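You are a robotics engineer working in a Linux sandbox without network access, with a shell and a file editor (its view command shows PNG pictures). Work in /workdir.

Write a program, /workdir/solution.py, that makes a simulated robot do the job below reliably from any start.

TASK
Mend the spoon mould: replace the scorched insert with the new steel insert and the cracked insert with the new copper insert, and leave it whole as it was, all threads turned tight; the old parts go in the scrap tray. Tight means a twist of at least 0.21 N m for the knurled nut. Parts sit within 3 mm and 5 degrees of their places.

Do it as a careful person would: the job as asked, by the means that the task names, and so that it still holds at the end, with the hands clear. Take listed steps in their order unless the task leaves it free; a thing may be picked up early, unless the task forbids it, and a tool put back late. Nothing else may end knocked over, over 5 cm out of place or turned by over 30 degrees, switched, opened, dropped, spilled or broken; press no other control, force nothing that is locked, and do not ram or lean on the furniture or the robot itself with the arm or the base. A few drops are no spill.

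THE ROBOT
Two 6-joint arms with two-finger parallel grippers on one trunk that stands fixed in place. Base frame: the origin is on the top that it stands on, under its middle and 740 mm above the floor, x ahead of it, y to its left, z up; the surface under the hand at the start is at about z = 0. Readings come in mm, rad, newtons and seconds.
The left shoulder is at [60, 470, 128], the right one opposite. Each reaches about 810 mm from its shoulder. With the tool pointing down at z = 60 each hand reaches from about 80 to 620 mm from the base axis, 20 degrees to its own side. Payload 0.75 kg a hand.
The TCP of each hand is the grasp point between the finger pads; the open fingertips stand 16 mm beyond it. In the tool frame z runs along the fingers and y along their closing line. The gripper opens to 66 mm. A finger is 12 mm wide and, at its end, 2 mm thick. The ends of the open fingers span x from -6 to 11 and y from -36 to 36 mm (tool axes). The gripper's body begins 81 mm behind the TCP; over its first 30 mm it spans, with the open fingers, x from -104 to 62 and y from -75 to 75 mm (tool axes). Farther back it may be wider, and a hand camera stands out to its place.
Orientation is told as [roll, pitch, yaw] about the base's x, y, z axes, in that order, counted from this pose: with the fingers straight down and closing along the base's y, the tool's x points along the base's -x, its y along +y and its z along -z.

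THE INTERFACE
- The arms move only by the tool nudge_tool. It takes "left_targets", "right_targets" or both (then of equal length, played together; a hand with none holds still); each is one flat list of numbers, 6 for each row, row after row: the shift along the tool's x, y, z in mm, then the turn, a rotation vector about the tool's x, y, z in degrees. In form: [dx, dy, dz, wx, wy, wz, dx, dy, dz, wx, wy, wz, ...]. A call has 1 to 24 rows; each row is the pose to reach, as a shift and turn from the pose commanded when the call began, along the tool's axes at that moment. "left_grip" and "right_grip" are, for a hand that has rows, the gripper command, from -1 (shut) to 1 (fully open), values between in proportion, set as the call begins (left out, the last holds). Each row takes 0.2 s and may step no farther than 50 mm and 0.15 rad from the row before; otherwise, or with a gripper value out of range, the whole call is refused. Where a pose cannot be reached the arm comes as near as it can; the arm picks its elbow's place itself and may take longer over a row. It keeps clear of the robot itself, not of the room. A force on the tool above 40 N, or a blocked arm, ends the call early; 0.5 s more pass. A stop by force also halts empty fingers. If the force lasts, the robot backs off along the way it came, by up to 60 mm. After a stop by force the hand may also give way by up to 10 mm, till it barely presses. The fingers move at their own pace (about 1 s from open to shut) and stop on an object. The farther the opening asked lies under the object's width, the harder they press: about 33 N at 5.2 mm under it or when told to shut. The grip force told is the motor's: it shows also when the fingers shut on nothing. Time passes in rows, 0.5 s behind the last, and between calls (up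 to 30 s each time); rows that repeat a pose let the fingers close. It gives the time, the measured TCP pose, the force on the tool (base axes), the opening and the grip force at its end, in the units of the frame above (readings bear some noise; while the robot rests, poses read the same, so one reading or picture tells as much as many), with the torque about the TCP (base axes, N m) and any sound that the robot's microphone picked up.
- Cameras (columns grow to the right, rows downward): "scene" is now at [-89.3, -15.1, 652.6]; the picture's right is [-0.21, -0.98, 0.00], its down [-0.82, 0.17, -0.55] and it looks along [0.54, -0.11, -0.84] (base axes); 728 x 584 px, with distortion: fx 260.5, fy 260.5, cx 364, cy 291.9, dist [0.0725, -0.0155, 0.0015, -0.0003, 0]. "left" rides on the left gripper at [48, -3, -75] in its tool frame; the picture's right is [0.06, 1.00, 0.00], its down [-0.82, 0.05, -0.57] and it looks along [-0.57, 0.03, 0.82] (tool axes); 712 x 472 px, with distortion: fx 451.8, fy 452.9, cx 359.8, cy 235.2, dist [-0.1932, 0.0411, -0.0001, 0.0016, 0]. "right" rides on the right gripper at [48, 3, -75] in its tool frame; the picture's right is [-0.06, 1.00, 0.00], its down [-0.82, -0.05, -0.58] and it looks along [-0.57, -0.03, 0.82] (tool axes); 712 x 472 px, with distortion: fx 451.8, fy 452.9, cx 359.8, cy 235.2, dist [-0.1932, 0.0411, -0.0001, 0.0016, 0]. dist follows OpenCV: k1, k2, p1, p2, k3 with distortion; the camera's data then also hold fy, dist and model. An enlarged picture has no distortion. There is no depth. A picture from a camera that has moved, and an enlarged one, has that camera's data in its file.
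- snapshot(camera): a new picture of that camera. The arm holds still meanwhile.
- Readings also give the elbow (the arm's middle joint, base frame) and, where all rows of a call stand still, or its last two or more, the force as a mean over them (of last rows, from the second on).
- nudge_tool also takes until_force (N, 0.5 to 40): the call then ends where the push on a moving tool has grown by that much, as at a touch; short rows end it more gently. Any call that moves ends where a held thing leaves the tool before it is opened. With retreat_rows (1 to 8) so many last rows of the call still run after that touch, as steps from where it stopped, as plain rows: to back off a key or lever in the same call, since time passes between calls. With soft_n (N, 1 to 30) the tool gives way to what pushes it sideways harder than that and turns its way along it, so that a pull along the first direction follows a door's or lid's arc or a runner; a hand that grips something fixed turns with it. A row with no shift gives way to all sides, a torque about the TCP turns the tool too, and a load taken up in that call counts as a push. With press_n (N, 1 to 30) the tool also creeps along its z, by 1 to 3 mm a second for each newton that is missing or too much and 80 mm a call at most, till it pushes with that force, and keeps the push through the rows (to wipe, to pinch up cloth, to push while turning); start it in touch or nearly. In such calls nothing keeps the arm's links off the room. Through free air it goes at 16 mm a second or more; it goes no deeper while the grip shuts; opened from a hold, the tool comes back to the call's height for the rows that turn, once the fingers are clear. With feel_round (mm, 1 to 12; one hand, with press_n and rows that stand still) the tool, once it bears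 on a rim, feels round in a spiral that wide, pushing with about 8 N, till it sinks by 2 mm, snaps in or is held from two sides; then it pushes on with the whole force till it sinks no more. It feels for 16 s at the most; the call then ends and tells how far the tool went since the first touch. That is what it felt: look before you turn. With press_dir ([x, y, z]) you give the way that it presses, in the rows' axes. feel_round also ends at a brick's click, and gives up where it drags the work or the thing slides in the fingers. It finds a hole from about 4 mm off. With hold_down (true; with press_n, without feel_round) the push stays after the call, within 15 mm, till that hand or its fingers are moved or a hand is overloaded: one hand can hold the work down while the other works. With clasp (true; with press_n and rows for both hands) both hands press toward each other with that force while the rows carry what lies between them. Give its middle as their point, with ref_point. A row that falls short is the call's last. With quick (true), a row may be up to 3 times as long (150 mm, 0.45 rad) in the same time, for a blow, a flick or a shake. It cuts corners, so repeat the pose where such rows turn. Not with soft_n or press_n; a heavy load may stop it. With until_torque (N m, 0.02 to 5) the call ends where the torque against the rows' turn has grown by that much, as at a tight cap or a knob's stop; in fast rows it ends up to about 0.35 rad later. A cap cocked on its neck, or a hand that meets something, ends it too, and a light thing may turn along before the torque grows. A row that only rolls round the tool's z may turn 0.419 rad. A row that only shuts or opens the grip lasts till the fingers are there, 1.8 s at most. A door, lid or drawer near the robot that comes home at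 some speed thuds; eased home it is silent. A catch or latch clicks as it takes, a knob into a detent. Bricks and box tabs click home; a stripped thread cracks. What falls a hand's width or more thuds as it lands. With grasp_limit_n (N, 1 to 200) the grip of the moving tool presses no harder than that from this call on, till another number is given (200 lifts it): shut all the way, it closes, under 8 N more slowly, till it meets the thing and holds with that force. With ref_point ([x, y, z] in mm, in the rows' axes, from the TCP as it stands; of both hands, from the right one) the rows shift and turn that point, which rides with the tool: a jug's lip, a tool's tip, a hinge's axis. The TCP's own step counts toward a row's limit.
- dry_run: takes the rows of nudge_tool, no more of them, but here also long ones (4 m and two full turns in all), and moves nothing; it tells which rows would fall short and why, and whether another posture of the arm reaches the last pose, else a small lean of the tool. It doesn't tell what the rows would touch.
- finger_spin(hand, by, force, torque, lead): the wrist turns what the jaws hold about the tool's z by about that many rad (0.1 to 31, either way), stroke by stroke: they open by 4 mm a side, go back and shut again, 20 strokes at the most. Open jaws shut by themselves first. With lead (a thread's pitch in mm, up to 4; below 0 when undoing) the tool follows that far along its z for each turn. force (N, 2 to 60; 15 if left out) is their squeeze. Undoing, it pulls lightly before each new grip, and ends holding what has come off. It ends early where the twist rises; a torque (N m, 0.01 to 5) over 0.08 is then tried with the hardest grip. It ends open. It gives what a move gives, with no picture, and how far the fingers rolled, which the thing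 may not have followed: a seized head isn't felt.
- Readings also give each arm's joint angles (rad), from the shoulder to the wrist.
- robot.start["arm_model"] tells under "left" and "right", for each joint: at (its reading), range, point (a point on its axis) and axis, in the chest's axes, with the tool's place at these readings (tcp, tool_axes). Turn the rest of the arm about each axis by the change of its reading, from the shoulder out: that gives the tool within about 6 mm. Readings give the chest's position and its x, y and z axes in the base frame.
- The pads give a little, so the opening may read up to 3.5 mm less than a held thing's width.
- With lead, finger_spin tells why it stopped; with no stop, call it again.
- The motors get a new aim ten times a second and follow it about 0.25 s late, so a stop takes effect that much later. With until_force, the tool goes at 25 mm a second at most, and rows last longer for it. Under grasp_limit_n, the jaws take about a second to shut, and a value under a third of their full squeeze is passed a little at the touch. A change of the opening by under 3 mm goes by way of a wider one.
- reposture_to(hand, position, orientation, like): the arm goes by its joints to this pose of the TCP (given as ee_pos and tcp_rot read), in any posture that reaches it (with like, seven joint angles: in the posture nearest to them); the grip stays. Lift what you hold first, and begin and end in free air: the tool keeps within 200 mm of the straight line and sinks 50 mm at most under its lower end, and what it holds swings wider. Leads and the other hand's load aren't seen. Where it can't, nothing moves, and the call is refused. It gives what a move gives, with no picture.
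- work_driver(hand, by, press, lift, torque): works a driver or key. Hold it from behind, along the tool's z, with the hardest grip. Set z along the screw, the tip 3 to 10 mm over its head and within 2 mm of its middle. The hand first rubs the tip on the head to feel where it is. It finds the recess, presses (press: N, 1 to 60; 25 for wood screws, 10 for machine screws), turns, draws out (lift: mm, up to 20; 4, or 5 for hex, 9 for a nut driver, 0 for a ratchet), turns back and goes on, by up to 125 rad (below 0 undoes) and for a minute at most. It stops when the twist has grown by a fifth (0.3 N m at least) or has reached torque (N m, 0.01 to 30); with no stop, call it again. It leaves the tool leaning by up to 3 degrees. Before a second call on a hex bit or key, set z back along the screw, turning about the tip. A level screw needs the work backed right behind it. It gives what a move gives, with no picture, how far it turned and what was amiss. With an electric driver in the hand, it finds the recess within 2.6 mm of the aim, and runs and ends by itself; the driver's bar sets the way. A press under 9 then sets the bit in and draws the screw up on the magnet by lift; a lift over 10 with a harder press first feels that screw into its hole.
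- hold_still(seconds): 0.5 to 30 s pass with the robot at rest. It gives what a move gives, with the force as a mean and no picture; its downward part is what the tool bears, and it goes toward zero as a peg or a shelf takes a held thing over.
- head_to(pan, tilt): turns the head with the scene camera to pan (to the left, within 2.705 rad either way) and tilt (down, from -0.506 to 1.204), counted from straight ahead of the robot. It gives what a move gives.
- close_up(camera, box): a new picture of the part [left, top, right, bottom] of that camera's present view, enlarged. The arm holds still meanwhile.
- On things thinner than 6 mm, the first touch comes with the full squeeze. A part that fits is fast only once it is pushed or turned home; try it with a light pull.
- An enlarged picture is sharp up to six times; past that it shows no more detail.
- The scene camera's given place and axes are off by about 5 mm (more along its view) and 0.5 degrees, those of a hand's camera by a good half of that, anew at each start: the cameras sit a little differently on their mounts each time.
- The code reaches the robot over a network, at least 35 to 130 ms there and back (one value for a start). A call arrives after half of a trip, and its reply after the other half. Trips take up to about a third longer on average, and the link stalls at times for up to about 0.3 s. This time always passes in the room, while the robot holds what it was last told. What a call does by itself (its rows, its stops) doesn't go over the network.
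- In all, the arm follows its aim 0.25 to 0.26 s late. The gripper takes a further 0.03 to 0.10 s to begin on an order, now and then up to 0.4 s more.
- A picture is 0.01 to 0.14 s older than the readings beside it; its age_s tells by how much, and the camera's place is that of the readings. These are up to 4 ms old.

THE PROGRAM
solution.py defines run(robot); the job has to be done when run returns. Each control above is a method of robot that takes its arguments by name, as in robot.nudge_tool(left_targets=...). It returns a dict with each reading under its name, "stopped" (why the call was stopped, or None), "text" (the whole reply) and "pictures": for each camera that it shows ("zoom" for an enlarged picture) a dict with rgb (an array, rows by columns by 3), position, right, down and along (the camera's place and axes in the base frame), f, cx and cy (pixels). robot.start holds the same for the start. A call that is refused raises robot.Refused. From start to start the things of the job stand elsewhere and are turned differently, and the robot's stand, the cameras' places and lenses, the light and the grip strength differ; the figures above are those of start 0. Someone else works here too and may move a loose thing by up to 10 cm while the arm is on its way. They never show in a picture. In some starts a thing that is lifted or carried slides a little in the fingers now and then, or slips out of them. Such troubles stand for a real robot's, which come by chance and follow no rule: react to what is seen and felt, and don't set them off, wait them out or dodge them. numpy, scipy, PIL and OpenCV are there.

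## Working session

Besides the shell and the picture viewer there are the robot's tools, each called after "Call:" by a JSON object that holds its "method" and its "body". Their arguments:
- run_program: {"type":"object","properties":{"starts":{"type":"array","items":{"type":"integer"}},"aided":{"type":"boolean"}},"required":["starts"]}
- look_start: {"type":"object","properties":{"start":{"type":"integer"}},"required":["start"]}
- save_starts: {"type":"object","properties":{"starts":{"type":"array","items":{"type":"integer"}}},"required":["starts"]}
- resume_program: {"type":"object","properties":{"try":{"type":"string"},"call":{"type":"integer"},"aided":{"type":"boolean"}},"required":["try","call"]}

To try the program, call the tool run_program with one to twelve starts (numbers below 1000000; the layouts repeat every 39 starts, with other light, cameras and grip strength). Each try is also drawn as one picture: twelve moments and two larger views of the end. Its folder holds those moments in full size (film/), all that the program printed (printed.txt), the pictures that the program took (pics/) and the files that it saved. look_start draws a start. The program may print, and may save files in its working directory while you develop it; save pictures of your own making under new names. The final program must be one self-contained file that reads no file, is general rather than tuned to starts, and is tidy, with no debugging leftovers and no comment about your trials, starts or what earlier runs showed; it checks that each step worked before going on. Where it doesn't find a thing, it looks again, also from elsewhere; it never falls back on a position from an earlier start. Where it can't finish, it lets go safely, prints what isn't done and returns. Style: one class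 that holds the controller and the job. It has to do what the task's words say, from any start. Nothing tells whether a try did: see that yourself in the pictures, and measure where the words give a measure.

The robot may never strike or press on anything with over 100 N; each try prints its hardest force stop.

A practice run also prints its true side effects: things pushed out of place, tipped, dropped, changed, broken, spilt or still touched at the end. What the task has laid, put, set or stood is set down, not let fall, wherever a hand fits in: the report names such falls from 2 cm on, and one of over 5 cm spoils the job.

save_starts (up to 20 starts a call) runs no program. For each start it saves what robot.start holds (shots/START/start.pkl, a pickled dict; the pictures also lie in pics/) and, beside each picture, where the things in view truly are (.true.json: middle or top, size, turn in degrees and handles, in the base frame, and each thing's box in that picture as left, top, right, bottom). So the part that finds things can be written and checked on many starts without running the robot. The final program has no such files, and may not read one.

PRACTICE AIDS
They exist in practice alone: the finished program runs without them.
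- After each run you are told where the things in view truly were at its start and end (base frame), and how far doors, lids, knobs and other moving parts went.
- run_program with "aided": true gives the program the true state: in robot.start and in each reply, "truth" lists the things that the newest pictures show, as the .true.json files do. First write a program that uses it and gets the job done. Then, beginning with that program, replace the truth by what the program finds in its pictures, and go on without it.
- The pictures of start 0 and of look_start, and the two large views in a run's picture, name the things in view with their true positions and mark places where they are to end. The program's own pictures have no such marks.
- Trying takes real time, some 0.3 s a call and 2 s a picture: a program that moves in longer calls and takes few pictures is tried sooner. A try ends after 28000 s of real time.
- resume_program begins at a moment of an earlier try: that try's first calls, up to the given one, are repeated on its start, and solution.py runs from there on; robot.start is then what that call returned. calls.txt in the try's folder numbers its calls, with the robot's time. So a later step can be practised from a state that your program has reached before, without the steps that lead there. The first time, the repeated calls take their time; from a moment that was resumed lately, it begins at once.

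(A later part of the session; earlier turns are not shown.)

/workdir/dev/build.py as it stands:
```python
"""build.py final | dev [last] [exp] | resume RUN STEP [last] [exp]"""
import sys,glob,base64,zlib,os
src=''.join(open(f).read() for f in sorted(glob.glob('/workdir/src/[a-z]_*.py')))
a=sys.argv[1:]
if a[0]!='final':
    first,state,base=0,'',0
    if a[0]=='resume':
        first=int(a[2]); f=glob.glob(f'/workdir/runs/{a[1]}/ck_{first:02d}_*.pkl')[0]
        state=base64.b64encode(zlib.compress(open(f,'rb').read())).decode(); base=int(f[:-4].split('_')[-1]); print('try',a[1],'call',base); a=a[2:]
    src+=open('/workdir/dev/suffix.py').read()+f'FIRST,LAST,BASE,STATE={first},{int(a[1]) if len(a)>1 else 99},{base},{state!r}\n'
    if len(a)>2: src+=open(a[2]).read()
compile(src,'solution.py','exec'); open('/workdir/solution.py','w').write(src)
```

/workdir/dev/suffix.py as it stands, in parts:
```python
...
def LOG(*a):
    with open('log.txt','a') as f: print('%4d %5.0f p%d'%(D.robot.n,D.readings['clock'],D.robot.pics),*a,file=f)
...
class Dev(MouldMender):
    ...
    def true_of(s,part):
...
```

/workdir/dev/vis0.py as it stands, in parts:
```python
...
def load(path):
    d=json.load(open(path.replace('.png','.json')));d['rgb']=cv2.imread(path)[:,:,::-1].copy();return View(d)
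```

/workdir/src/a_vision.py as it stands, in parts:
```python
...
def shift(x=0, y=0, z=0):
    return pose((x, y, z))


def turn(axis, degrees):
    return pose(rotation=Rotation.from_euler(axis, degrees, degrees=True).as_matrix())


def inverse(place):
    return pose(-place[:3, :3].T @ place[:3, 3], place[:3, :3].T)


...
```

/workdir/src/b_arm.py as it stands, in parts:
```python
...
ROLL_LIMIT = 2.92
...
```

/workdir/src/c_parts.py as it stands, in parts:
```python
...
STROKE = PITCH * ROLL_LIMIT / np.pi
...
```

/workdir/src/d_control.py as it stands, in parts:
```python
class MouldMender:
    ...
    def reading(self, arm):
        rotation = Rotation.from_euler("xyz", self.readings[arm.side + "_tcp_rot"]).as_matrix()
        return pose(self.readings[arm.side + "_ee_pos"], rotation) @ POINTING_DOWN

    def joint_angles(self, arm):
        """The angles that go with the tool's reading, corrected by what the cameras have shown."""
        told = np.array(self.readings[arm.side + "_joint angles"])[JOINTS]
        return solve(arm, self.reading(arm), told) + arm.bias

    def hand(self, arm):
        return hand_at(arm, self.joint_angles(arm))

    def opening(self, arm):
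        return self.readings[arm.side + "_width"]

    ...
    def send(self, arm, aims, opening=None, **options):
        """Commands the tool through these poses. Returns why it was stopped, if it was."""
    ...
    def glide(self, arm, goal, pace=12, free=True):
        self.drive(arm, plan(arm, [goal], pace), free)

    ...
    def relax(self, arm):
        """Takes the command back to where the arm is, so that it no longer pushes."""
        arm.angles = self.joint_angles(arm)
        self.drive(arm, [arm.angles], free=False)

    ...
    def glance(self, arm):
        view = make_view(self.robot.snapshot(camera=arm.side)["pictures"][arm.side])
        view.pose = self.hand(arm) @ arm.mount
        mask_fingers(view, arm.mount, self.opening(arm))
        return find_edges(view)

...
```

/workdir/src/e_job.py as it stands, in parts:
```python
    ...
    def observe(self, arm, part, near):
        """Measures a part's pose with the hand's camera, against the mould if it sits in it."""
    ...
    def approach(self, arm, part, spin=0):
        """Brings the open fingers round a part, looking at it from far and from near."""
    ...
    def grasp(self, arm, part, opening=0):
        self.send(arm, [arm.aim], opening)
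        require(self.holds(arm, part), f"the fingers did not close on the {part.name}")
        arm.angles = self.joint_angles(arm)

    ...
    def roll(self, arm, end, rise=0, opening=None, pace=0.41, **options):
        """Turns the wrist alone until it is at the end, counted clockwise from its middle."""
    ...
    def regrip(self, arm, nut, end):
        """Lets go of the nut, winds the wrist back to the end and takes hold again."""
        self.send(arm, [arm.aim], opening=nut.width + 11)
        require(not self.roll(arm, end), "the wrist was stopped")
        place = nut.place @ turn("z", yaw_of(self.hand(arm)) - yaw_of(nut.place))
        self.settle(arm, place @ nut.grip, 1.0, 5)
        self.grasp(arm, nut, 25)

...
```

View /workdir/runs/016_start6/film.png

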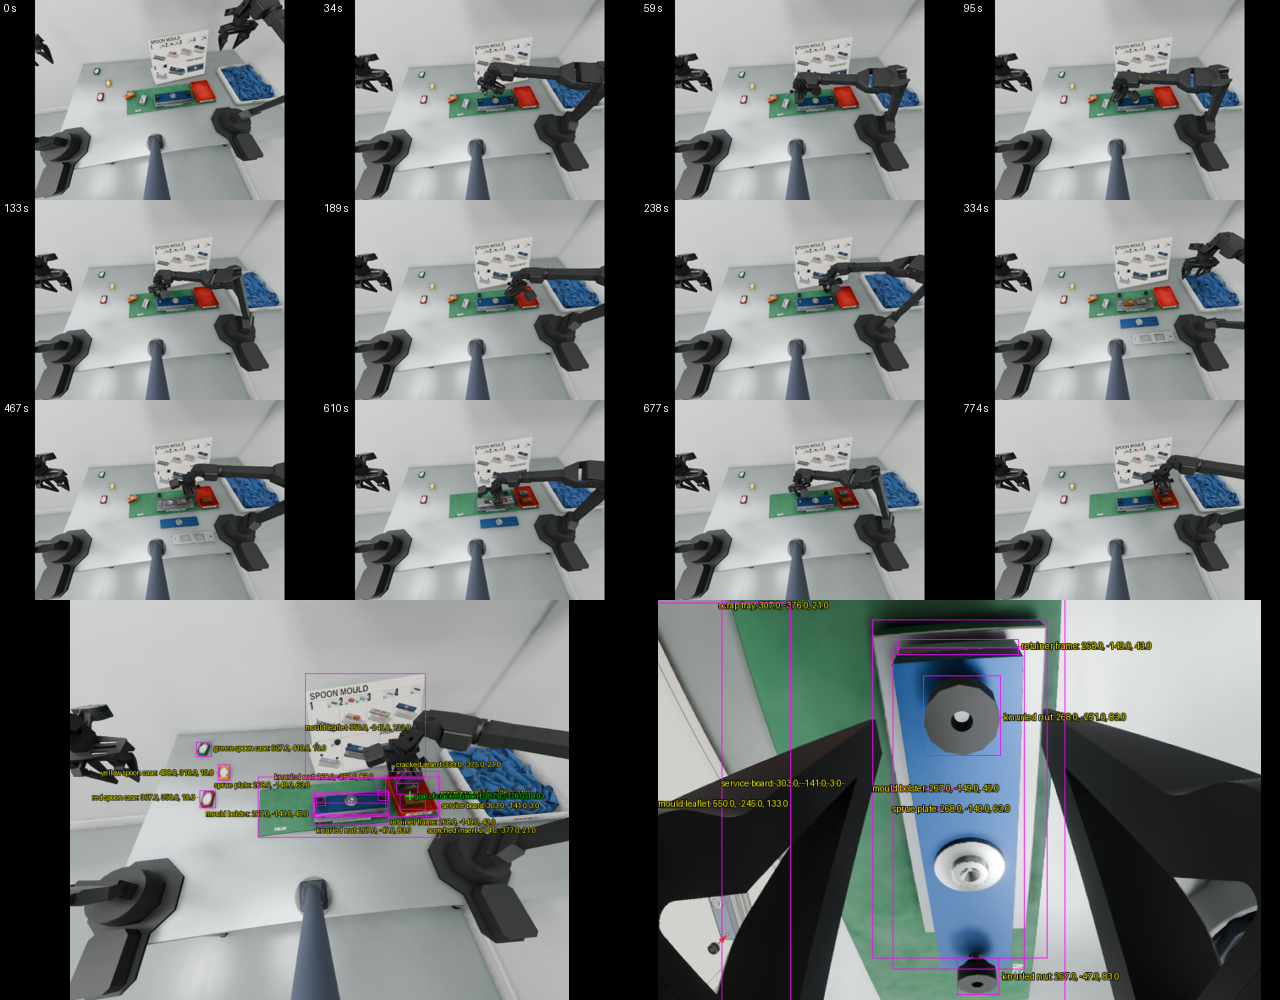

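View /workdir/dev/leaf.png

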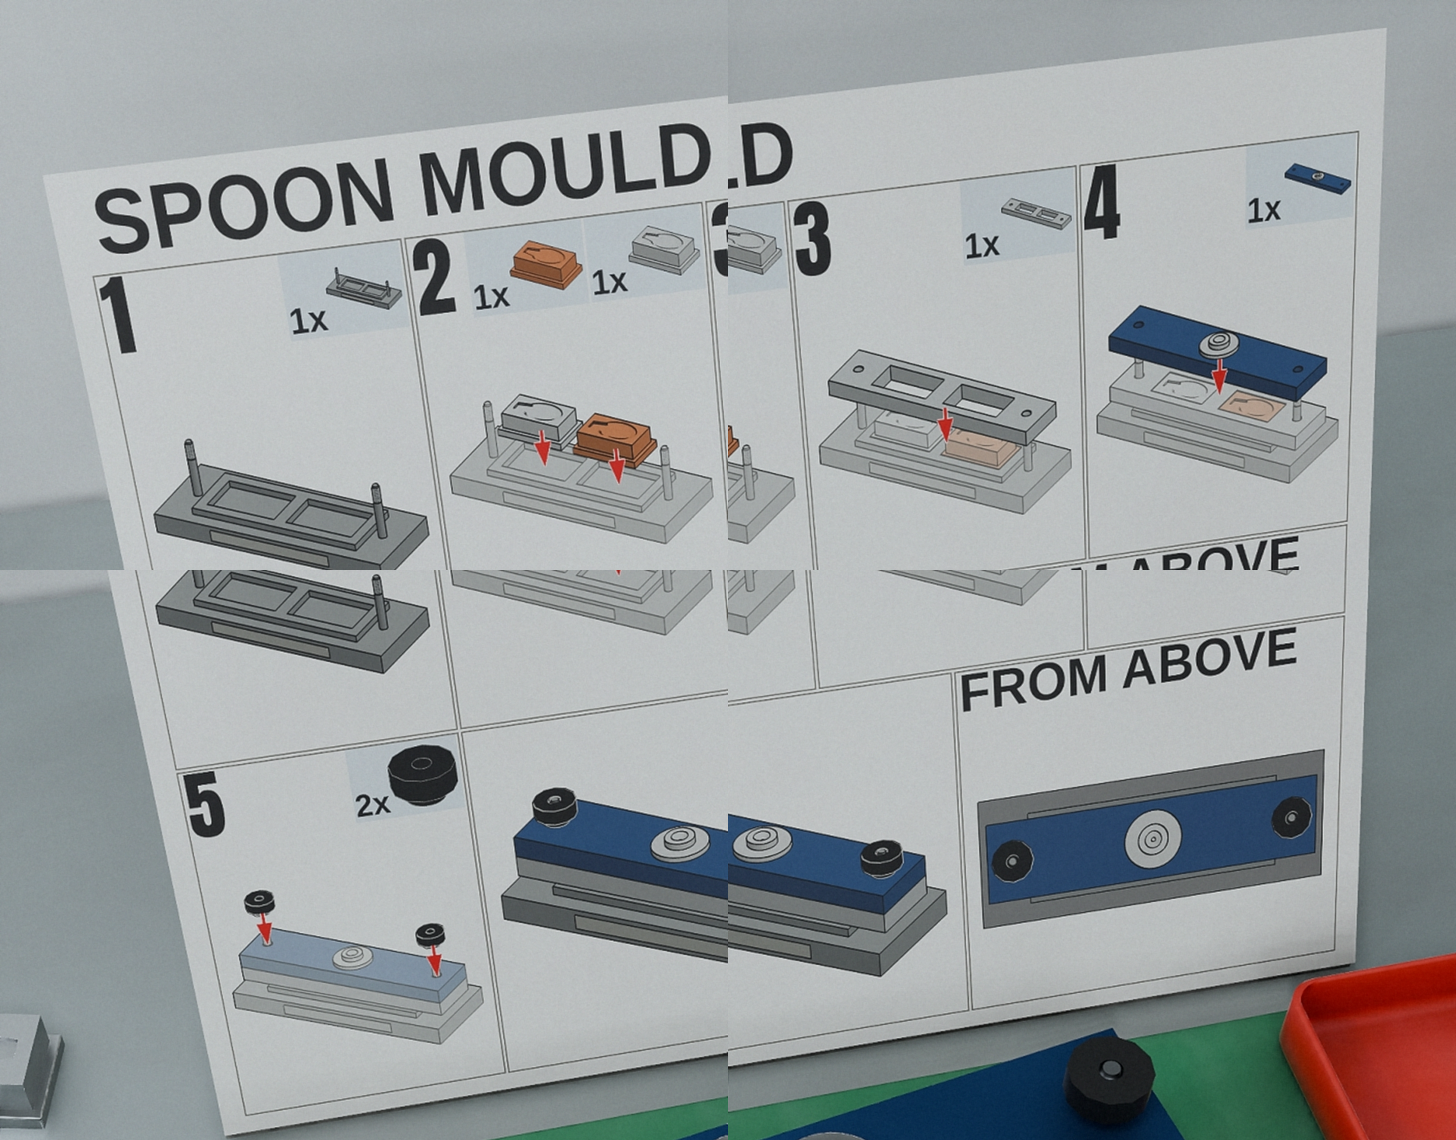

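```bash
cd /workdir; sed -n '/===== 2 /,/===== 3 /p' runs/016_start6/log.txt | cut -c1-200 | head -60; cat runs/016_start6/printed.txt; python - <<'E'
import pickle
d=pickle.load(open('runs/016_start6/log.pkl','rb'))
for t in d['log'][-1][2]['truth']: print(t)
E
```

```text
  25    27 p19 ===== 2 taking off the left nut real 69
  27    37 p19  travel right [268.8 -29.1 146. ] miss [-0.7  0.5  4.9]
  28    37 p20  sight right ['0.90'] fix [-3.3 -1.6 -1.5] [ 0.4  0.6  0.2]
  28    37 p20  observe left nut 0.88 [-102.2    0.    61.8] [  -0.     0.1 -175.7] TRUE [-102.    0.   61.] yaw 0 tilt 0
  30    39 p21  sight right ['0.90'] fix [ 0.4 -0.2 -0.4] [ 0.  -0.1 -0.1]
  30    39 p21  observe left nut 0.84 [-102.     0.    61.5] [   0.     0.1 -175.7] TRUE [-102.    0.   61.] yaw 0 tilt 0
  31    40 p21  settle 1 [-0.4  0.1  4.6] -> [ 0.1  0.4  2.3] [ 0.7 -0.3 -0.1] sag [ -1.6 -20.2  -3.5  11.9   1.3  -1.3]
  37    47 p21  settle 5 [ 1.  -0.8 -2.7] -> [ 0.   0.7  0.1] [ 0.2  0.   0.1] sag [ -1.7 -18.2  -1.7  12.6  -0.4  -5.3]
  39    48 p21  roll 2.92 q 2.920 w 40.0 0.1 z 87.2 T 0.02 
  39    48 p21  settle 0 [-0.4 -0.1 -0.7] -> [-0.4 -0.1 -0.7] [ 0.1  0.1 -0. ] sag [ -1.7 -18.2  -1.7  12.6  -0.4  -5.3]
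  41    53 p21  roll -2.92 q -2.915 w 27.5 15.0 z 88.8 T -0.07 
  43    58 p21  roll 2.92 q 2.908 w 39.5 0.0 z 89.9 T 0.06 
  44    59 p21  settle 1 [-0.9 -1.6 -2.2] -> [-0.1  0.8  0.6] [ 0.4  0.1 -0. ] sag [ -1.3 -18.2  -2.8  12.4   0.3  -4.9]
  46    64 p21  roll -2.92 q -2.912 w 27.2 13.5 z 88.3 T -0.04 
  48    69 p21  roll 2.92 q 2.913 w 40.2 0.1 z 88.6 T -0.02 
  50    71 p21  settle 2 [ 0.6  1.7  0.3] -> [ 0.4  0.1 -0. ] [ 0.2  0.1 -0. ] sag [ -1.6 -18.1  -2.4  13.3  -1.8  -4.7]
  52    75 p21  roll -2.92 q -2.917 w 29.0 20.7 z 89.7 T -0.07 
  54    80 p21  roll 2.92 q 2.912 w 40.0 0.1 z 90.9 T 0.01 
  55    81 p21  settle 1 [-0.6 -1.9 -0.9] -> [ 0.1 -0.1  0.6] [-0.1  0.1  0. ] sag [ -1.9 -18.8  -1.8  14.6  -2.4  -5.4]
  57    86 p21  roll -2.92 q -2.910 w 27.5 15.3 z 90.8 T -0.05 
  59    90 p21  roll 2.92 q 2.908 w 40.5 0.1 z 91.4 T 0.01 
  59    90 p21  settle 0 [-0.   0.4 -0.3] -> [-0.   0.4 -0.3] [-0.3  0.2  0. ] sag [ -1.9 -18.8  -1.8  14.6  -2.4  -5.4]
  61    95 p21  roll -2.92 q -2.909 w 28.5 19.9 z 92.6 T -0.1 
  63   100 p21  roll 2.92 q 2.904 w 40.5 0.1 z 94.0 T 0.01 
  64   101 p21  settle 1 [ 0.5  1.  -1.7] -> [ 0.   0.1 -0.3] [-0.4  0.3  0.2] sag [ -2.7 -17.9  -2.8  16.6  -0.6  -8.7]
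  66   106 p21  roll -2.92 q -2.919 w 28.8 21.0 z 94.1 T -0.06 
  68   111 p21  roll 2.92 q 2.911 w 39.8 0.0 z 94.0 T 0.01 
  69   112 p21  settle 1 [-1.1 -1.9 -0.5] -> [-0.5  0.2 -0.9] [-0.1 -0.1  0.2] sag [ -1.9 -17.7  -2.4  15.8  -0.8  -9.1]
  71   117 p21  roll -2.92 q -2.915 w 27.2 12.9 z 95.0 T -0.03 
  76   121 p21  feel True plan [  5.6  11.2  16.8  22.4  28. ] got [  4.7   9.7  16.2  21.8  27.2] F [-6 -8 -7 -6 -7]
  77   121 p22  grip ['0.84'] [-0.  -0.1  0.9] [ 0.  -0.9 -0. ] w 27.2 at [-101.1   -0.8   96.2] [   0.3    1.1  140. ] TRUE [-102.   -1.   96.] yaw 165 tilt 1
  78   126 p22  travel right [360.  -50.1  50.9] miss [-1.  -0.1 -1.5]
  79   126 p23  grip ['0.85'] [-0.1 -0.1  1.1] [-0.1 -1.1  0. ] w 27.2 at [-97.5  90.7  26.4] [ -0.1   0.  104.8] TRUE [-99.  91.  27.] yaw 130 tilt 1
  86   132 p23  feel False plan [ -2.8  -5.5  -8.3 -11.  -13.8 -16.5] got [ -3.4  -6.6  -8.7 -11.4 -11.9 -12.2] F [  5   4   4   7  13  15]
  90   135 p24  observe left nut 0.84 [-96.4  90.9   0. ] [ -0.9   0.5 104.5] TRUE [-99.  91.   0.] yaw 129 tilt 0
  90   135 p24 ===== 3 taking off the right nut real 302
The mould is mended.
calls 634 clock 774.0 real 1534
{'name': 'mould bolster', 'centre': [267.0, -149.0, 45.0], 'size': [250.0, 90.0, 79.0], 'yaw': -90.0, 'tilt': 0, 'foot_top_z': [6.0, 85.0]}
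{'name': 'steel insert', 'centre': [268.0, -105.0, 39.0], 'size': [72.0, 42.0, 23.0], 'yaw': -90.0, 'tilt': 0, 'foot_top_z': [28.0, 51.0]}
{'name': 'copper insert', 'centre': [268.0, -191.0, 39.0], 'size': [72.0, 42.0, 23.0], 'yaw': -90.0, 'tilt': 0, 'foot_top_z': [28.0, 51.0]}
{'name': 'retainer frame', 'centre': [268.0, -149.0, 43.0], 'size': [240.0, 56.0, 16.0], 'yaw': -90.0, 'tilt': 0, 'foot_top_z': [35.0, 51.0]}
{'name': 'sprue plate', 'centre': [268.0, -149.0, 63.0], 'size': [240.0, 56.0, 25.0], 'yaw': -90.0, 'tilt': 0, 'foot_top_z': [51.0, 76.0]}
{'name': 'knurled nut', 'centre': [267.0, -47.0, 83.0], 'size': [30.0, 30.0, 17.0], 'yaw': 119.0, 'tilt': 0, 'foot_top_z': [74.0, 91.0]}
{'name': 'knurled nut', 'centre': [268.0, -251.0, 83.0], 'size': [30.0, 30.0, 17.0], 'yaw': -89.0, 'tilt': 0, 'foot_top_z': [74.0, 91.0]}
{'name': 'scorched insert', 'centre': [274.0, -377.0, 21.0], 'size': [72.0, 42.0, 23.0], 'yaw': -89.0, 'tilt': 0, 'foot_top_z': [10.0, 33.0]}
{'name': 'cracked insert', 'centre': [339.0, -375.0, 21.0], 'size': [72.0, 42.0, 23.0], 'yaw': -89.0, 'tilt': 0, 'foot_top_z': [10.0, 33.0]}
{'name': 'mould scrap', 'top': [307.0, -376.0, 10.0], 'size': [124.0, 164.0], 'yaw': -89.0}
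{'name': 'scrap tray', 'centre': [307.0, -376.0, 21.0], 'size': [130.0, 170.0, 30.0], 'yaw': -89.0, 'tilt': 0, 'foot_top_z': [6.0, 36.0]}
{'name': 'service board', 'centre': [303.0, -141.0, 3.0], 'size': [620.0, 190.0, 6.0], 'yaw': -89.0, 'tilt': 0, 'foot_top_z': [0.0, 6.0]}
{'name': 'red spoon case', 'centre': [367.0, 350.0, 10.0], 'size': [62.0, 36.0, 19.0], 'yaw': 178.0, 'tilt': 0, 'foot_top_z': [0.0, 19.0]}
{'name': 'mould leaflet', 'centre': [550.0, -245.0, 133.0], 'size': [420.0, 193.0, 265.0], 'yaw': -82.0, 'tilt': 0, 'foot_top_z': [0.0, 265.0]}
{'name': 'yellow spoon case', 'centre': [488.0, 310.0, 10.0], 'size': [62.0, 36.0, 19.0], 'yaw': -174.0, 'tilt': 0, 'foot_top_z': [0.0, 19.0]}
{'name': 'green spoon case', 'centre': [627.0, 410.0, 10.0], 'size': [62.0, 36.0, 19.0], 'yaw': 172.0, 'tilt': 0, 'foot_top_z': [0.0, 19.0]}
```

```bash
cd /workdir; cat > dev/ex.py <<'E'
def EXPERIMENT(s):
    arm=s.right
    s.seat(s.nuts[1])
    nut=s.nuts[1]
    s.approach(arm,nut)
    for i in range(4):
        r=s.robot.finger_spin(hand='right',by=31,force=15,torque=0.35,lead=1.25); s.readings=r
        LOG('SPIN',[l for l in r['text'].split('\n') if not l.startswith(('left_','chest','head'))], [k for k in r if k not in s.robot.start])
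        v=s.glance(arm); LOG(s.true_of(nut))
        if 'no stop' not in r['text'] and i>0 or r['stopped']: break
    arm.aim,arm.angles=s.reading(arm),s.joint_angles(arm)
    s.send(arm,[arm.aim],43)
    s.glide(arm,s.hand(arm)@shift(z=-50),pace=8,free=False)
    nut.place=s.mould@nut.seat
    nut=s.nuts[0]
    s.approach(arm,nut)
    seat=s.mould@nut.seat
    for i in range(12):
        s.regrip(arm,nut,-ROLL_LIMIT)
        st=s.roll(arm,ROLL_LIMIT,-STROKE,until_torque=0.15)
        height=(inverse(seat)@nut.place)[2,3]
        nut.place=seat@shift(z=max(height-STROKE,0))
        v=s.glance(arm); LOG(s.true_of(nut),s.readings['right_ft_torque'])
        if st:
            LOG(s.readings['text']); break
    for i in range(12):
        s.send(arm,[arm.aim@turn('z',0.6)]*2)
        LOG('step',i,'q %.4f'%s.joint_angles(arm)[5],s.readings['right_ft_torque'][2],s.opening(arm),s.readings['right_grasp_force'])
        if abs(s.readings['right_ft_torque'][2])>0.45: break
    s.relax(arm); s.send(arm,[arm.aim],43)
    s.glide(arm,s.hand(arm)@shift(z=-50),pace=8,free=False)
    s.observe(arm,nut,False)
E
python dev/build.py resume 016_start6 14 99 dev/ex.py
```

```text
try 016_start6 call 592
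```

Call:
{"method": "resume_program", "body": {"try": "016_start6", "call": 592, "aided": true}}

```text
start 6: the program ran to its end; ended at 1040 s after 121 calls; force stops 0; side effects: none; picture: runs/017_start6/film.png
truly, at the start (base frame, mm): mould bolster middle [267.0, -149.0, 45.0], turned -90.0 degrees; steel insert middle [295.0, 53.0, 17.0], turned 159.0 degrees; copper insert middle [344.0, 149.0, 17.0], turned 114.0 degrees; retainer frame middle [267.0, -149.0, 43.0], turned -90.0 degrees; sprue plate middle [267.0, -149.0, 63.0], turned -90.0 degrees; knurled nut middle [267.0, -47.0, 75.0], turned -90.0 degrees; knurled nut middle [268.0, -251.0, 75.0], turned -90.0 degrees; mould scrap top [306.0, -376.0, 10.0], turned -89.0 degrees; scrap tray middle [306.0, -376.0, 21.0], turned -89.0 degrees; red spoon case middle [367.0, 350.0, 10.0], turned 178.0 degrees; mould leaflet middle [550.0, -245.0, 133.0], turned -82.0 degrees; yellow spoon case middle [488.0, 310.0, 10.0], turned -174.0 degrees; green spoon case middle [627.0, 410.0, 10.0], turned 172.0 degrees; blue t-shirt middle [331.0, -700.0, 22.0], its own corners (two of the hem, then the upper outer ends) [[491.0, -810.0, 40.0], [221.0, -801.0, 34.0], [174.0, -678.0, 20.0], [469.0, -654.0, 36.0]], the middle of its top edge [297.0, -576.0, 44.0], 23% lying open; laundry basket middle [335.0, -700.0, 25.0], turned -90.0 degrees; service board middle [303.0, -141.0, 3.0], turned -89.0 degrees
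truly, at the end (base frame, mm): mould bolster middle [268.0, -148.0, 45.0], turned -90.0 degrees; copper insert middle [268.0, -191.0, 39.0], turned -90.0 degrees; retainer frame middle [269.0, -148.0, 44.0], turned -90.0 degrees; sprue plate middle [269.0, -148.0, 64.0], turned -90.0 degrees; knurled nut middle [268.0, -46.0, 75.0], turned 58.0 degrees; knurled nut middle [268.0, -250.0, 79.0], turned -130.0 degrees; scorched insert middle [275.0, -377.0, 21.0], turned -89.0 degrees; cracked insert middle [339.0, -375.0, 21.0], turned -89.0 degrees; mould scrap top [307.0, -376.0, 10.0], turned -89.0 degrees; service board middle [303.0, -141.0, 3.0], turned -89.0 degrees; red spoon case middle [367.0, 350.0, 10.0], turned 178.0 degrees; yellow spoon case middle [488.0, 310.0, 10.0], turned -174.0 degrees; mould leaflet middle [550.0, -245.0, 133.0], turned -82.0 degrees; scrap tray middle [307.0, -376.0, 21.0], turned -89.0 degrees; green spoon case middle [627.0, 410.0, 10.0], turned 172.0 degrees
calls 121 clock 1040.2 real 1317
```

```bash
cd /workdir; cut -c1-700 runs/017_start6/log.txt | sed -n '/SPIN/,$p' | grep -v settle
```

```text
  49   851 p10 SPIN ['clock: 850.8', 'right_ee_pos: [266.2, -247.4, 98.3]', 'right_tcp_rot: [-0.068, 0.044, -1.901]', 'right_wrist_force: [-5.8, -5.6, -1.1]', 'right_mean force: [-6.15, -5.39, -1.44]', 'right_ft_torque: [0.07, -0.03, -0.03]', 'right_width: 65.8', 'right_grasp_force: 0.1', 'right_joint angles: [0.771, -0.087, 0.0, 2.124, 0.091, 1.098, 2.628]', 'right_elbow: [84.0, -447.2, 432.1]', 'fingers rolled: 8.954', 'strokes: 7'] ['left_mean force', 'right_mean force', 'fingers rolled', 'strokes']
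  50   851 p11 TRUE [ 102.    0.   66.] yaw -146 tilt 0
  51   936 p11 SPIN ['clock: 935.7', 'right_ee_pos: [265.8, -246.3, 87.2]', 'right_tcp_rot: [-0.086, 0.058, -1.881]', 'right_wrist_force: [3.7, 3.1, 1.5]', 'right_mean force: [3.22, 3.58, 3.0]', 'right_ft_torque: [-0.11, 0.21, 0.02]', 'right_width: 66.0', 'right_grasp_force: 0.0', 'right_joint angles: [0.761, -0.068, 0.0, 2.147, 0.119, 1.056, 2.581]', 'right_elbow: [88.0, -443.1, 431.2]', 'fingers rolled: 10.961', 'strokes: 5'] ['left_mean force', 'right_mean force', 'fingers rolled', 'strokes']
  52   936 p12 TRUE [ 102.    0.   64.] yaw -40 tilt 0
  55   942 p12  travel right [267.6 -29.  154.3] miss [-0.5 -0.5  1.6]
  56   942 p13  sight right ['0.84'] fix [-1.9 -2.  -1.1] [ 0.2  0.4  0.4]
  56   942 p13  observe left nut 0.89 [-102.1   -1.    69.4] [  -0.2    0.1 -175.7] TRUE [-102.   -1.   68.] yaw -151 tilt 0
  58   944 p14  sight right ['0.89'] fix [ 0.6  0.  -0.1] [ 0.  -0.  -0.1]
  58   944 p14  observe left nut 0.86 [-101.9   -1.1   69.1] [  -0.2    0.2 -175.7] TRUE [-102.   -1.   68.] yaw -151 tilt 0
  62   951 p14  roll -2.92 q -2.917 w 40.0 0.1 z 92.5 T -0.03 
  64   957 p14  roll 2.92 q 2.911 w 27.2 12.2 z 91.5 T 0.06 
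  65   957 p15 TRUE [-102.   -1.   67.] yaw -125 tilt 0 [-0.16, 0.24, 0.06]
  67   961 p15  roll -2.92 q -2.914 w 40.2 0.1 z 89.8 T 0.03 
  70   968 p15  roll 2.92 q 2.910 w 27.2 12.4 z 92.0 T 0.03 
  71   968 p16 TRUE [-102.   -1.   66.] yaw -80 tilt 0 [-0.11, 0.24, 0.03]
  73   972 p16  roll -2.92 q -2.911 w 40.2 0.1 z 94.5 T 0.01 
  78   980 p16  roll 2.92 q 2.912 w 28.5 20.1 z 89.4 T 0.08 
  79   980 p17 TRUE [-102.   -1.   65.] yaw -50 tilt 0 [-0.23, 0.11, 0.08]
  81   985 p17  roll -2.92 q -2.913 w 40.5 0.0 z 89.3 T 0.0 
  83   990 p17  roll 2.92 q 2.914 w 28.2 17.0 z 88.9 T 0.02 
  84   990 p18 TRUE [-102.   -1.   64.] yaw -26 tilt 0 [0.1, 0.1, 0.02]
  86   995 p18  roll -2.92 q -2.910 w 40.2 0.1 z 89.0 T -0.03 
  90  1002 p18  roll 2.92 q 2.912 w 27.2 12.9 z 89.4 T 0.05 
  91  1002 p19 TRUE [-102.   -1.   63.] yaw 7 tilt 0 [-0.12, -0.01, 0.05]
  93  1006 p19  roll -2.92 q -2.909 w 40.2 0.1 z 90.5 T 0.02 
  97  1014 p19  roll 2.92 q 2.913 w 29.0 21.8 z 87.5 T 0.06 
  98  1014 p20 TRUE [-102.   -1.   61.] yaw 35 tilt 0 [-0.1, -0.01, 0.06]
 100  1018 p20  roll -2.92 q -2.901 w 40.0 0.0 z 86.5 T 0.0 
 104  1021 p20 STOPPED stopped in row 12 (right hand): the torque grew by the amount asked; the commanded pose is now the measured one
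 104  1025 p20  roll 2.92 q 1.321 w 27.5 13.1 z 87.3 T -0.16 stopped in row 12 (right hand): the torque grew by the amount asked; the commanded pose is now the measured one
 105  1025 p21 TRUE [-102.   -1.   61.] yaw 150 tilt 0 [0.28, -0.17, -0.16]
 105  1025 p21 clock: 1024.7
left_ee_pos: [300.6, 442.7, 228.3]
left_tcp_rot: [0.071, -0.107, -0.037]
left_wrist_force: [-0.8, -0.8, 0.6]
left_ft_torque: [0.03, 0.02, 0.01]
left_width: 48.8
left_grasp_force: 0.1
left_joint angles: [0.185, -0.452, 0.0, 2.014, -0.087, 1.485, 0.154]
left_elbow: [-15.9, 484.0, 423.9]
right_ee_pos: [263.0, -48.2, 92.2]
right_tcp_rot: [0.009, 0.086, -0.257]
right_wrist_force: [-3.7, -4.8, -0.1]
right_ft_torque: [0.28, -0.17, -0.16]
right_width: 27.5
right_grasp_force: 13.1
right_joint angles: [1.086, 0.44, 0.0, 1.41, 0.091, 1.304, 1.318]
right_elbow: [144.9, -309.0, 374.1]
right joints allow a turn about the tool's z of: [1.745, -4.363]
chest position: [0.2, 0.1, 128.1]
chest axes: [[1.0, 0.0, 0.0], [0.0, 1.0, 0.0], [0.0, 0.0, 1.0]]
head pan, tilt: [-0.099, 0.998]
stopped in row 12 (right hand): the torque grew by the amount asked; the commanded pose is now the measured one
 106  1026 p21 step 0 q 1.3182 0.03 27.5 13.6
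 107  1027 p21 step 1 q 1.3180 0.06 27.5 13.9
 108  1028 p21 step 2 q 1.3250 0.24 27.5 13.4
 109  1029 p21 step 3 q 1.3315 0.27 27.5 13.9
 110  1030 p21 step 4 q 1.3404 0.22 27.5 13.6
 111  1031 p21 step 5 q 1.3516 0.25 27.5 14.1
 112  1032 p21 step 6 q 1.3680 0.27 27.5 14.0
 113  1032 p21 step 7 q 1.3740 0.24 27.5 14.2
 114  1034 p21 step 8 q 1.3821 0.23 27.5 14.3
 115  1034 p21 step 9 q 1.3955 0.24 27.5 13.8
 116  1035 p21 step 10 q 1.4033 0.25 27.5 14.2
 117  1036 p21 step 11 q 1.4153 0.27 27.5 13.8
 121  1040 p22  sight right ['0.83'] fix [-0.4 -0.7 -0.2] [ 0.1  0.2  0.1]
 121  1040 p22  observe left nut 0.84 [-101.5   -0.6   61.3] [  -0.2    0.  -175.7] TRUE [-102.    0.   61.] yaw 148 tilt 0
```

```bash
cd /workdir; cat > dev/ex.py <<'E'
def EXPERIMENT(s):
    arm=s.right
    s.nuts[1].seated=True; s.nuts[1].place=s.mould@s.nuts[1].seat@shift(z=3.5); s.nuts[0].place=s.mould@s.nuts[0].seat
    arm.aim,arm.angles=s.reading(arm),s.joint_angles(arm)
    def truth(nut):
        s.robot.snapshot(camera='right'); return s.true_of(nut)+' plate '+s.true_of(s.plate)
    for nut in s.nuts[::-1]:
        s.approach(arm,nut)
        seat=s.mould@nut.seat
        if nut is s.nuts[1]:
          for i in range(12):
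            s.regrip(arm,nut,-ROLL_LIMIT)
            st=s.roll(arm,ROLL_LIMIT,-STROKE,until_torque=0.12)
            height=(inverse(seat)@nut.place)[2,3]
            nut.place=seat@shift(z=max(height-STROKE,0))
            LOG(truth(nut))
            if st: break
          s.regrip(arm,nut,0)
        s.grasp(arm,nut)
        for i in range(40):
            s.send(arm,[arm.aim@turn('z',0.6 if i<20 else 1.5)]*2)
            LOG('step',i,'q %.4f'%s.joint_angles(arm)[5],s.readings['right_ft_torque'][2],s.opening(arm),s.readings['right_grasp_force'],truth(nut) if i%4==3 else '')
        s.relax(arm); s.send(arm,[arm.aim],43)
        s.glide(arm,s.hand(arm)@shift(z=-50),pace=8,free=False)
        s.observe(arm,nut,False)
E
python dev/build.py resume 016_start6 14 99 dev/ex.py; tail -3 runs/017_start6/calls.txt
```

```text
try 016_start6 call 592
711 1038.1 s nudge_tool
712 1040.2 s nudge_tool
713 1040.3 s snapshot
```

Call:
{"method": "resume_program", "body": {"try": "017_start6", "call": 712, "aided": true}}

```text
start 6: the program ran to its end; ended at 1189 s after 145 calls; force stops 0; side effects: mould nut0 is still touched; picture: runs/018_start6/film.png
truly, at the start (base frame, mm): mould bolster middle [267.0, -149.0, 45.0], turned -90.0 degrees; steel insert middle [295.0, 53.0, 17.0], turned 159.0 degrees; copper insert middle [344.0, 149.0, 17.0], turned 114.0 degrees; retainer frame middle [267.0, -149.0, 43.0], turned -90.0 degrees; sprue plate middle [267.0, -149.0, 63.0], turned -90.0 degrees; knurled nut middle [267.0, -47.0, 75.0], turned -90.0 degrees; knurled nut middle [268.0, -251.0, 75.0], turned -90.0 degrees; mould scrap top [306.0, -376.0, 10.0], turned -89.0 degrees; scrap tray middle [306.0, -376.0, 21.0], turned -89.0 degrees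; red spoon case middle [367.0, 350.0, 10.0], turned 178.0 degrees; mould leaflet middle [550.0, -245.0, 133.0], turned -82.0 degrees; yellow spoon case middle [488.0, 310.0, 10.0], turned -174.0 degrees; green spoon case middle [627.0, 410.0, 10.0], turned 172.0 degrees; blue t-shirt middle [331.0, -700.0, 22.0], its own corners (two of the hem, then the upper outer ends) [[491.0, -810.0, 40.0], [221.0, -801.0, 34.0], [174.0, -678.0, 20.0], [469.0, -654.0, 36.0]], the middle of its top edge [297.0, -576.0, 44.0], 23% lying open; laundry basket middle [335.0, -700.0, 25.0], turned -90.0 degrees; service board middle [303.0, -141.0, 3.0], turned -89.0 degrees
truly, at the end (base frame, mm): mould bolster middle [268.0, -149.0, 45.0], turned -90.0 degrees; retainer frame middle [269.0, -149.0, 43.0], turned -90.0 degrees; sprue plate middle [269.0, -149.0, 63.0], turned -90.0 degrees; knurled nut middle [268.0, -47.0, 75.0], turned 54.0 degrees; knurled nut middle [268.0, -251.0, 75.0], turned -88.0 degrees; scorched insert middle [275.0, -377.0, 21.0], turned -89.0 degrees; cracked insert middle [339.0, -375.0, 21.0], turned -90.0 degrees; mould scrap top [307.0, -376.0, 10.0], turned -89.0 degrees; service board middle [303.0, -141.0, 3.0], turned -89.0 degrees; red spoon case middle [367.0, 350.0, 10.0], turned 178.0 degrees; yellow spoon case middle [488.0, 310.0, 10.0], turned -174.0 degrees; mould leaflet middle [550.0, -245.0, 133.0], turned -82.0 degrees; scrap tray middle [307.0, -376.0, 21.0], turned -89.0 degrees; green spoon case middle [627.0, 410.0, 10.0], turned 172.0 degrees
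FAILED Refused('row 1 steps farther than a row can; nothing moved')
calls 144 clock 1189.2 real 858
```

```bash
cd /workdir; cut -c1-200 runs/018_start6/log.txt | grep -v settle | head -120
```

```text
   1  1045 p0  travel right [ 271.7 -267.1  149.5] miss [  2.2  -0.7 -15. ]
   2  1045 p1  sight right ['0.79'] fix [ 1.4  0.6 -0.6] [ 0.2  0.2 -0.1]
   2  1045 p1  observe right nut 0.91 [102.4  -0.7  62.8] [ 0.   0.2  0. ] TRUE [ 102.    0.   64.] yaw -40 tilt 0
   4  1048 p2  sight right ['0.86'] fix [ 0.9 -0.4 -0.3] [ 0.1  0.2 -0.1]
   4  1048 p2  observe right nut 0.88 [102.5  -0.6  62.9] [ 0.   0.2  0. ] TRUE [ 102.    0.   64.] yaw -40 tilt 0
  10  1056 p2  roll -2.92 q -2.928 w 39.5 0.0 z 88.6 T 0.01 
  13  1064 p2  roll 2.92 q 2.911 w 27.2 11.7 z 86.6 T -0.01 
  14  1064 p3 TRUE [ 102.    0.   63.] yaw -11 tilt 0 plate TRUE [  0.   1.  44.] yaw 0 tilt 1
  16  1068 p3  roll -2.92 q -2.920 w 40.2 0.1 z 86.7 T 0.03 
  18  1074 p3  roll 2.92 q 2.916 w 29.0 21.3 z 85.7 T 0.04 
  19  1074 p4 TRUE [ 102.    1.   62.] yaw 16 tilt 0 plate TRUE [  0.   1.  45.] yaw 0 tilt 0
  21  1078 p4  roll -2.92 q -2.913 w 40.0 0.1 z 85.7 T 0.04 
  23  1079 p4 STOPPED stopped in row 16 (right hand): the torque grew by the amount asked; the commanded pose is now the measured one
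  23  1086 p4  roll 2.92 q 2.898 w 27.5 12.4 z 84.6 T 0.01 stopped in row 16 (right hand): the torque grew by the amount asked; the commanded pose is now the measured one
  24  1086 p5 TRUE [ 102.    1.   61.] yaw 41 tilt 0 plate TRUE [  0.   1.  45.] yaw 0 tilt 0
  26  1089 p5  roll 0 q 0.009 w 39.5 0.1 z 84.7 T -0.05 
  31  1095 p5 step 0 q 0.0238 0.12 28.8 32.6 
  32  1096 p5 step 1 q 0.0221 0.14 28.8 32.6 
  33  1097 p5 step 2 q 0.0290 0.26 28.8 32.3 
  35  1098 p6 step 3 q 0.0469 0.23 28.8 32.6 TRUE [ 102.    1.   61.] yaw 39 tilt 0 plate TRUE [  0.   1.  45.] yaw 0 tilt 0
  36  1099 p6 step 4 q 0.0621 0.21 28.8 32.2 
  37  1100 p6 step 5 q 0.0701 0.22 28.8 32.7 
  38  1100 p6 step 6 q 0.0829 0.21 28.8 32.1 
  40  1102 p7 step 7 q 0.0888 0.24 28.8 32.2 TRUE [ 102.    1.   61.] yaw 37 tilt 0 plate TRUE [  0.   1.  45.] yaw 0 tilt 0
  41  1102 p7 step 8 q 0.0958 0.23 28.8 32.3 
  42  1104 p7 step 9 q 0.1095 0.27 28.8 32.5 
  43  1104 p7 step 10 q 0.1165 0.23 28.8 32.1 
  45  1105 p8 step 11 q 0.1312 0.28 28.8 32.3 TRUE [ 102.    1.   61.] yaw 35 tilt 0 plate TRUE [  0.   1.  45.] yaw 0 tilt 0
  46  1106 p8 step 12 q 0.1466 0.25 28.8 32.4 
  47  1107 p8 step 13 q 0.1534 0.22 28.8 32.6 
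  48  1108 p8 step 14 q 0.1582 0.26 28.8 32.5 
  50  1109 p9 step 15 q 0.1719 0.28 28.8 32.2 TRUE [ 102.    0.   61.] yaw 33 tilt 0 plate TRUE [  0.   1.  45.] yaw 0 tilt 0
  51  1110 p9 step 16 q 0.1850 0.2 28.8 31.9 
  52  1111 p9 step 17 q 0.1919 0.28 28.8 32.6 
  53  1112 p9 step 18 q 0.2065 0.27 28.8 31.5 
  55  1113 p10 step 19 q 0.2153 0.23 28.8 32.2 TRUE [ 102.    0.   61.] yaw 30 tilt 0 plate TRUE [  0.   1.  45.] yaw 0 tilt 0
  56  1114 p10 step 20 q 0.2374 0.31 28.8 31.6 
  57  1115 p10 step 21 q 0.2619 0.26 28.8 32.8 
  58  1116 p10 step 22 q 0.2854 0.32 28.8 32.6 
  60  1117 p11 step 23 q 0.3158 0.31 28.8 33.1 TRUE [ 102.    0.   61.] yaw 25 tilt 0 plate TRUE [  0.   1.  45.] yaw 0 tilt 0
  61  1118 p11 step 24 q 0.3441 0.26 28.8 32.3 
  62  1119 p11 step 25 q 0.3683 0.3 28.8 32.2 
  63  1120 p11 step 26 q 0.3929 0.29 28.8 32.1 
  65  1121 p12 step 27 q 0.4239 0.32 28.8 32.6 TRUE [ 102.    0.   61.] yaw 19 tilt 0 plate TRUE [  0.   1.  45.] yaw 0 tilt 0
  66  1122 p12 step 28 q 0.4437 0.34 28.8 32.2 
  67  1123 p12 step 29 q 0.4710 0.27 28.8 31.5 
  68  1124 p12 step 30 q 0.4977 0.29 28.8 32.4 
  70  1125 p13 step 31 q 0.5224 0.28 28.8 32.3 TRUE [ 102.    0.   61.] yaw 13 tilt 0 plate TRUE [  0.   1.  45.] yaw 0 tilt 0
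  71  1126 p13 step 32 q 0.5499 0.29 28.8 32.6 
  72  1127 p13 step 33 q 0.5700 0.35 28.8 32.7 
  73  1128 p13 step 34 q 0.5954 0.33 28.8 32.9 
  75  1129 p14 step 35 q 0.6316 0.29 28.8 32.9 TRUE [ 102.    0.   61.] yaw 7 tilt 0 plate TRUE [  0.   1.  45.] yaw 0 tilt 0
  76  1130 p14 step 36 q 0.6548 0.31 28.8 32.4 
  77  1131 p14 step 37 q 0.6785 0.33 28.8 32.7 
  78  1132 p14 step 38 q 0.7043 0.36 28.8 32.0 
  80  1133 p15 step 39 q 0.7310 0.38 28.8 32.3 TRUE [ 102.    0.   61.] yaw 2 tilt 0 plate TRUE [  0.   1.  45.] yaw 0 tilt 0
  84  1136 p16  sight right ['0.87'] fix [ 0.4  0.5  1.2] [-0.4  0.   0.4]
  84  1136 p16  observe right nut 0.85 [102.3  -0.   60.9] [ 0.1 -0.  -0. ] TRUE [ 102.    0.   61.] yaw 2 tilt 0
  85  1141 p16  travel right [268.8 -29.1 146. ] miss [ 0.4 -3.  -4.8]
  86  1141 p17  sight right ['0.85'] fix [-3.2 -0.8  0.1] [ 0.2 -0.  -0.1]
  86  1141 p17  observe left nut 0.87 [-102.2   -0.6   62.1] [  -0.1    0.1 -175.7] TRUE [-102.    0.   61.] yaw 148 tilt 0
  88  1144 p18  sight right ['0.86'] fix [ 0.6 -0.2 -0.4] [-0.  -0.1 -0. ]
  88  1144 p18  observe left nut 0.85 [-102.1   -0.7   61.7] [  -0.1    0.1 -175.7] TRUE [-102.    0.   61.] yaw 148 tilt 0
  95  1151 p18 step 0 q 2.5912 0.11 28.5 32.9 
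  96  1152 p18 step 1 q 2.5912 0.26 28.5 33.2 
  97  1153 p18 step 2 q 2.6071 0.14 28.2 32.7 
  99  1154 p19 step 3 q 2.6289 0.11 28.0 32.9 TRUE [-102.    0.   61.] yaw 148 tilt 0 plate TRUE [  0.   1.  45.] yaw 0 tilt 0
 100  1155 p19 step 4 q 2.6345 0.15 28.0 32.6 
 101  1156 p19 step 5 q 2.6395 0.22 28.0 32.3 
 102  1157 p19 step 6 q 2.6540 0.21 28.0 33.0 
 104  1158 p20 step 7 q 2.6560 0.22 28.0 32.7 TRUE [-102.    0.   61.] yaw 148 tilt 0 plate TRUE [  0.   1.  45.] yaw 0 tilt 0
 105  1159 p20 step 8 q 2.6702 0.24 28.0 32.9 
 106  1160 p20 step 9 q 2.6791 0.23 27.8 32.4 
 107  1161 p20 step 10 q 2.6905 0.17 27.8 33.6 
 109  1162 p21 step 11 q 2.7031 0.24 27.5 33.6 TRUE [-102.    0.   61.] yaw 147 tilt 0 plate TRUE [  0.   1.  45.] yaw 0 tilt 0
 110  1163 p21 step 12 q 2.7169 0.18 27.5 33.0 
 111  1164 p21 step 13 q 2.7224 0.18 27.5 33.8 
 112  1165 p21 step 14 q 2.7363 0.14 27.2 33.0 
 114  1166 p22 step 15 q 2.7494 0.16 27.2 32.8 TRUE [-102.    0.   61.] yaw 147 tilt 0 plate TRUE [  0.   1.  45.] yaw 0 tilt 0
 115  1167 p22 step 16 q 2.7631 0.14 27.0 32.9 
 116  1168 p22 step 17 q 2.7758 0.08 27.0 33.0 
 117  1169 p22 step 18 q 2.7852 0.15 27.0 32.9 
 119  1170 p23 step 19 q 2.7907 0.13 27.0 33.3 TRUE [-102.    0.   61.] yaw 147 tilt 0 plate TRUE [  0.   1.  45.] yaw 0 tilt 0
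 120  1171 p23 step 20 q 2.8121 0.22 26.8 33.4 
 121  1172 p23 step 21 q 2.8318 0.31 26.8 33.4 
 122  1172 p23 step 22 q 2.8518 0.37 26.8 32.9 
 124  1174 p24 step 23 q 2.8694 0.53 26.8 33.3 TRUE [-102.    0.   61.] yaw 147 tilt 0 plate TRUE [  0.   1.  45.] yaw 0 tilt 0
 125  1174 p24 step 24 q 2.8925 0.6 26.8 33.3 
 126  1176 p24 step 25 q 2.9113 0.66 27.0 32.8 
 127  1176 p24 step 26 q 2.9301 0.77 27.0 33.3 
 129  1177 p25 step 27 q 2.9586 0.76 27.0 32.9 TRUE [-102.    0.   61.] yaw 146 tilt 0 plate TRUE [  0.   1.  45.] yaw 0 tilt 0
 130  1178 p25 step 28 q 2.9871 0.72 27.2 32.8 
 131  1179 p25 step 29 q 3.0114 0.67 27.5 33.1 
 132  1180 p25 step 30 q 3.0215 0.74 27.5 32.6 
 134  1181 p26 step 31 q 3.0259 0.61 27.5 33.4 TRUE [-102.    0.   61.] yaw 145 tilt 0 plate TRUE [  0.   0.  45.] yaw 0 tilt 0
 135  1182 p26 step 32 q 3.0264 0.58 27.5 33.0 
 136  1183 p26 step 33 q 3.0275 0.52 27.8 32.9 
 137  1184 p26 step 34 q 3.0300 0.53 27.8 33.4 
 139  1185 p27 step 35 q 3.0311 0.44 27.8 32.7 TRUE [-102.    0.   61.] yaw 144 tilt 0 plate TRUE [  0.   1.  45.] yaw 0 tilt 0
 140  1186 p27 step 36 q 3.0311 0.52 28.0 33.1 
 141  1187 p27 step 37 q 3.0320 0.49 28.0 33.1 
 142  1188 p27 step 38 q 3.0343 0.54 28.0 33.0 
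 144  1189 p28 step 39 q 3.0355 0.5 28.2 32.7 TRUE [-102.    0.   61.] yaw 144 tilt 0 plate TRUE [  0.   1.  45.] yaw 0 tilt 0
 144  1189 p28 Traceback (most recent call last):
  File "solution.py", line 1480, in run
    try: (EXPERIMENT or Dev.mend)(D)
         ~~~~~~~~~~~~~~~~~~~~~~~~^^^
  File "solution.py", line 1510, in EXPERIMENT
    s.relax(arm); s.send(arm,[arm.aim],43)
    ~~~~~~~^^^^^
  File "solution.py", line 843, in relax
    self.drive(arm, [arm.angles], free=False)
    ~~~~~~~~~~^^^^^^^^^^^^^^^^^^^^^^^^^^^^^^^
  File "solution.py", line 809, in drive
    stopped = self.send(arm, aims[first:first + 24], opening)
  File "solution.py", line 791, in send
    self.readings = self.robot.nudge_tool(**options)
                    ~~~~~~~~~~~~~~~~~~~~~^^^^^^^^^^^
  File "solution.py", line 1402, in g
    r=f(**k); s.n+=1; s.pics+=len(r.get('pictures') or ())
```

```bash
cd /workdir; cat > dev/ex.py <<'E'
def EXPERIMENT(s):
    arm=s.right; nut=s.nuts[0]
    def truth(nut):
        s.robot.snapshot(camera='right'); return s.true_of(nut)+' plate '+s.true_of(s.plate)
    s.approach(arm,nut)
    seat=s.mould@nut.seat
    for i in range(5):
        s.regrip(arm,nut,-ROLL_LIMIT)
        st=s.roll(arm,ROLL_LIMIT,-STROKE,until_torque=0.12)
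        height=(inverse(seat)@nut.place)[2,3]
        nut.place=seat@shift(z=max(height-STROKE,0))
        LOG(truth(nut))
    for k in range(3):
        s.regrip(arm,nut,-ROLL_LIMIT)
        s.grasp(arm,nut)
        n=(11,33,30)[k]
        for i in range(n):
            d=330/n/3 if k<2 else 2
            s.send(arm,[arm.aim@turn('z',d*j) for j in (1,2,3)])
            LOG('step',i,'q %.1f'%np.degrees(s.joint_angles(arm)[5]),s.readings['right_ft_torque'][2],s.opening(arm),s.readings['right_grasp_force'],s.readings['right_wrist_force'],truth(nut) if i%3==2 else '')
        arm.angles=s.joint_angles(arm)
        nut.place=seat
    s.send(arm,[arm.aim],43)
    s.glide(arm,s.hand(arm)@shift(z=-50),pace=8,free=False)
    s.observe(arm,nut,False)
E
python dev/build.py resume 016_start6 14 99 dev/ex.py
```

```text
try 016_start6 call 592
```

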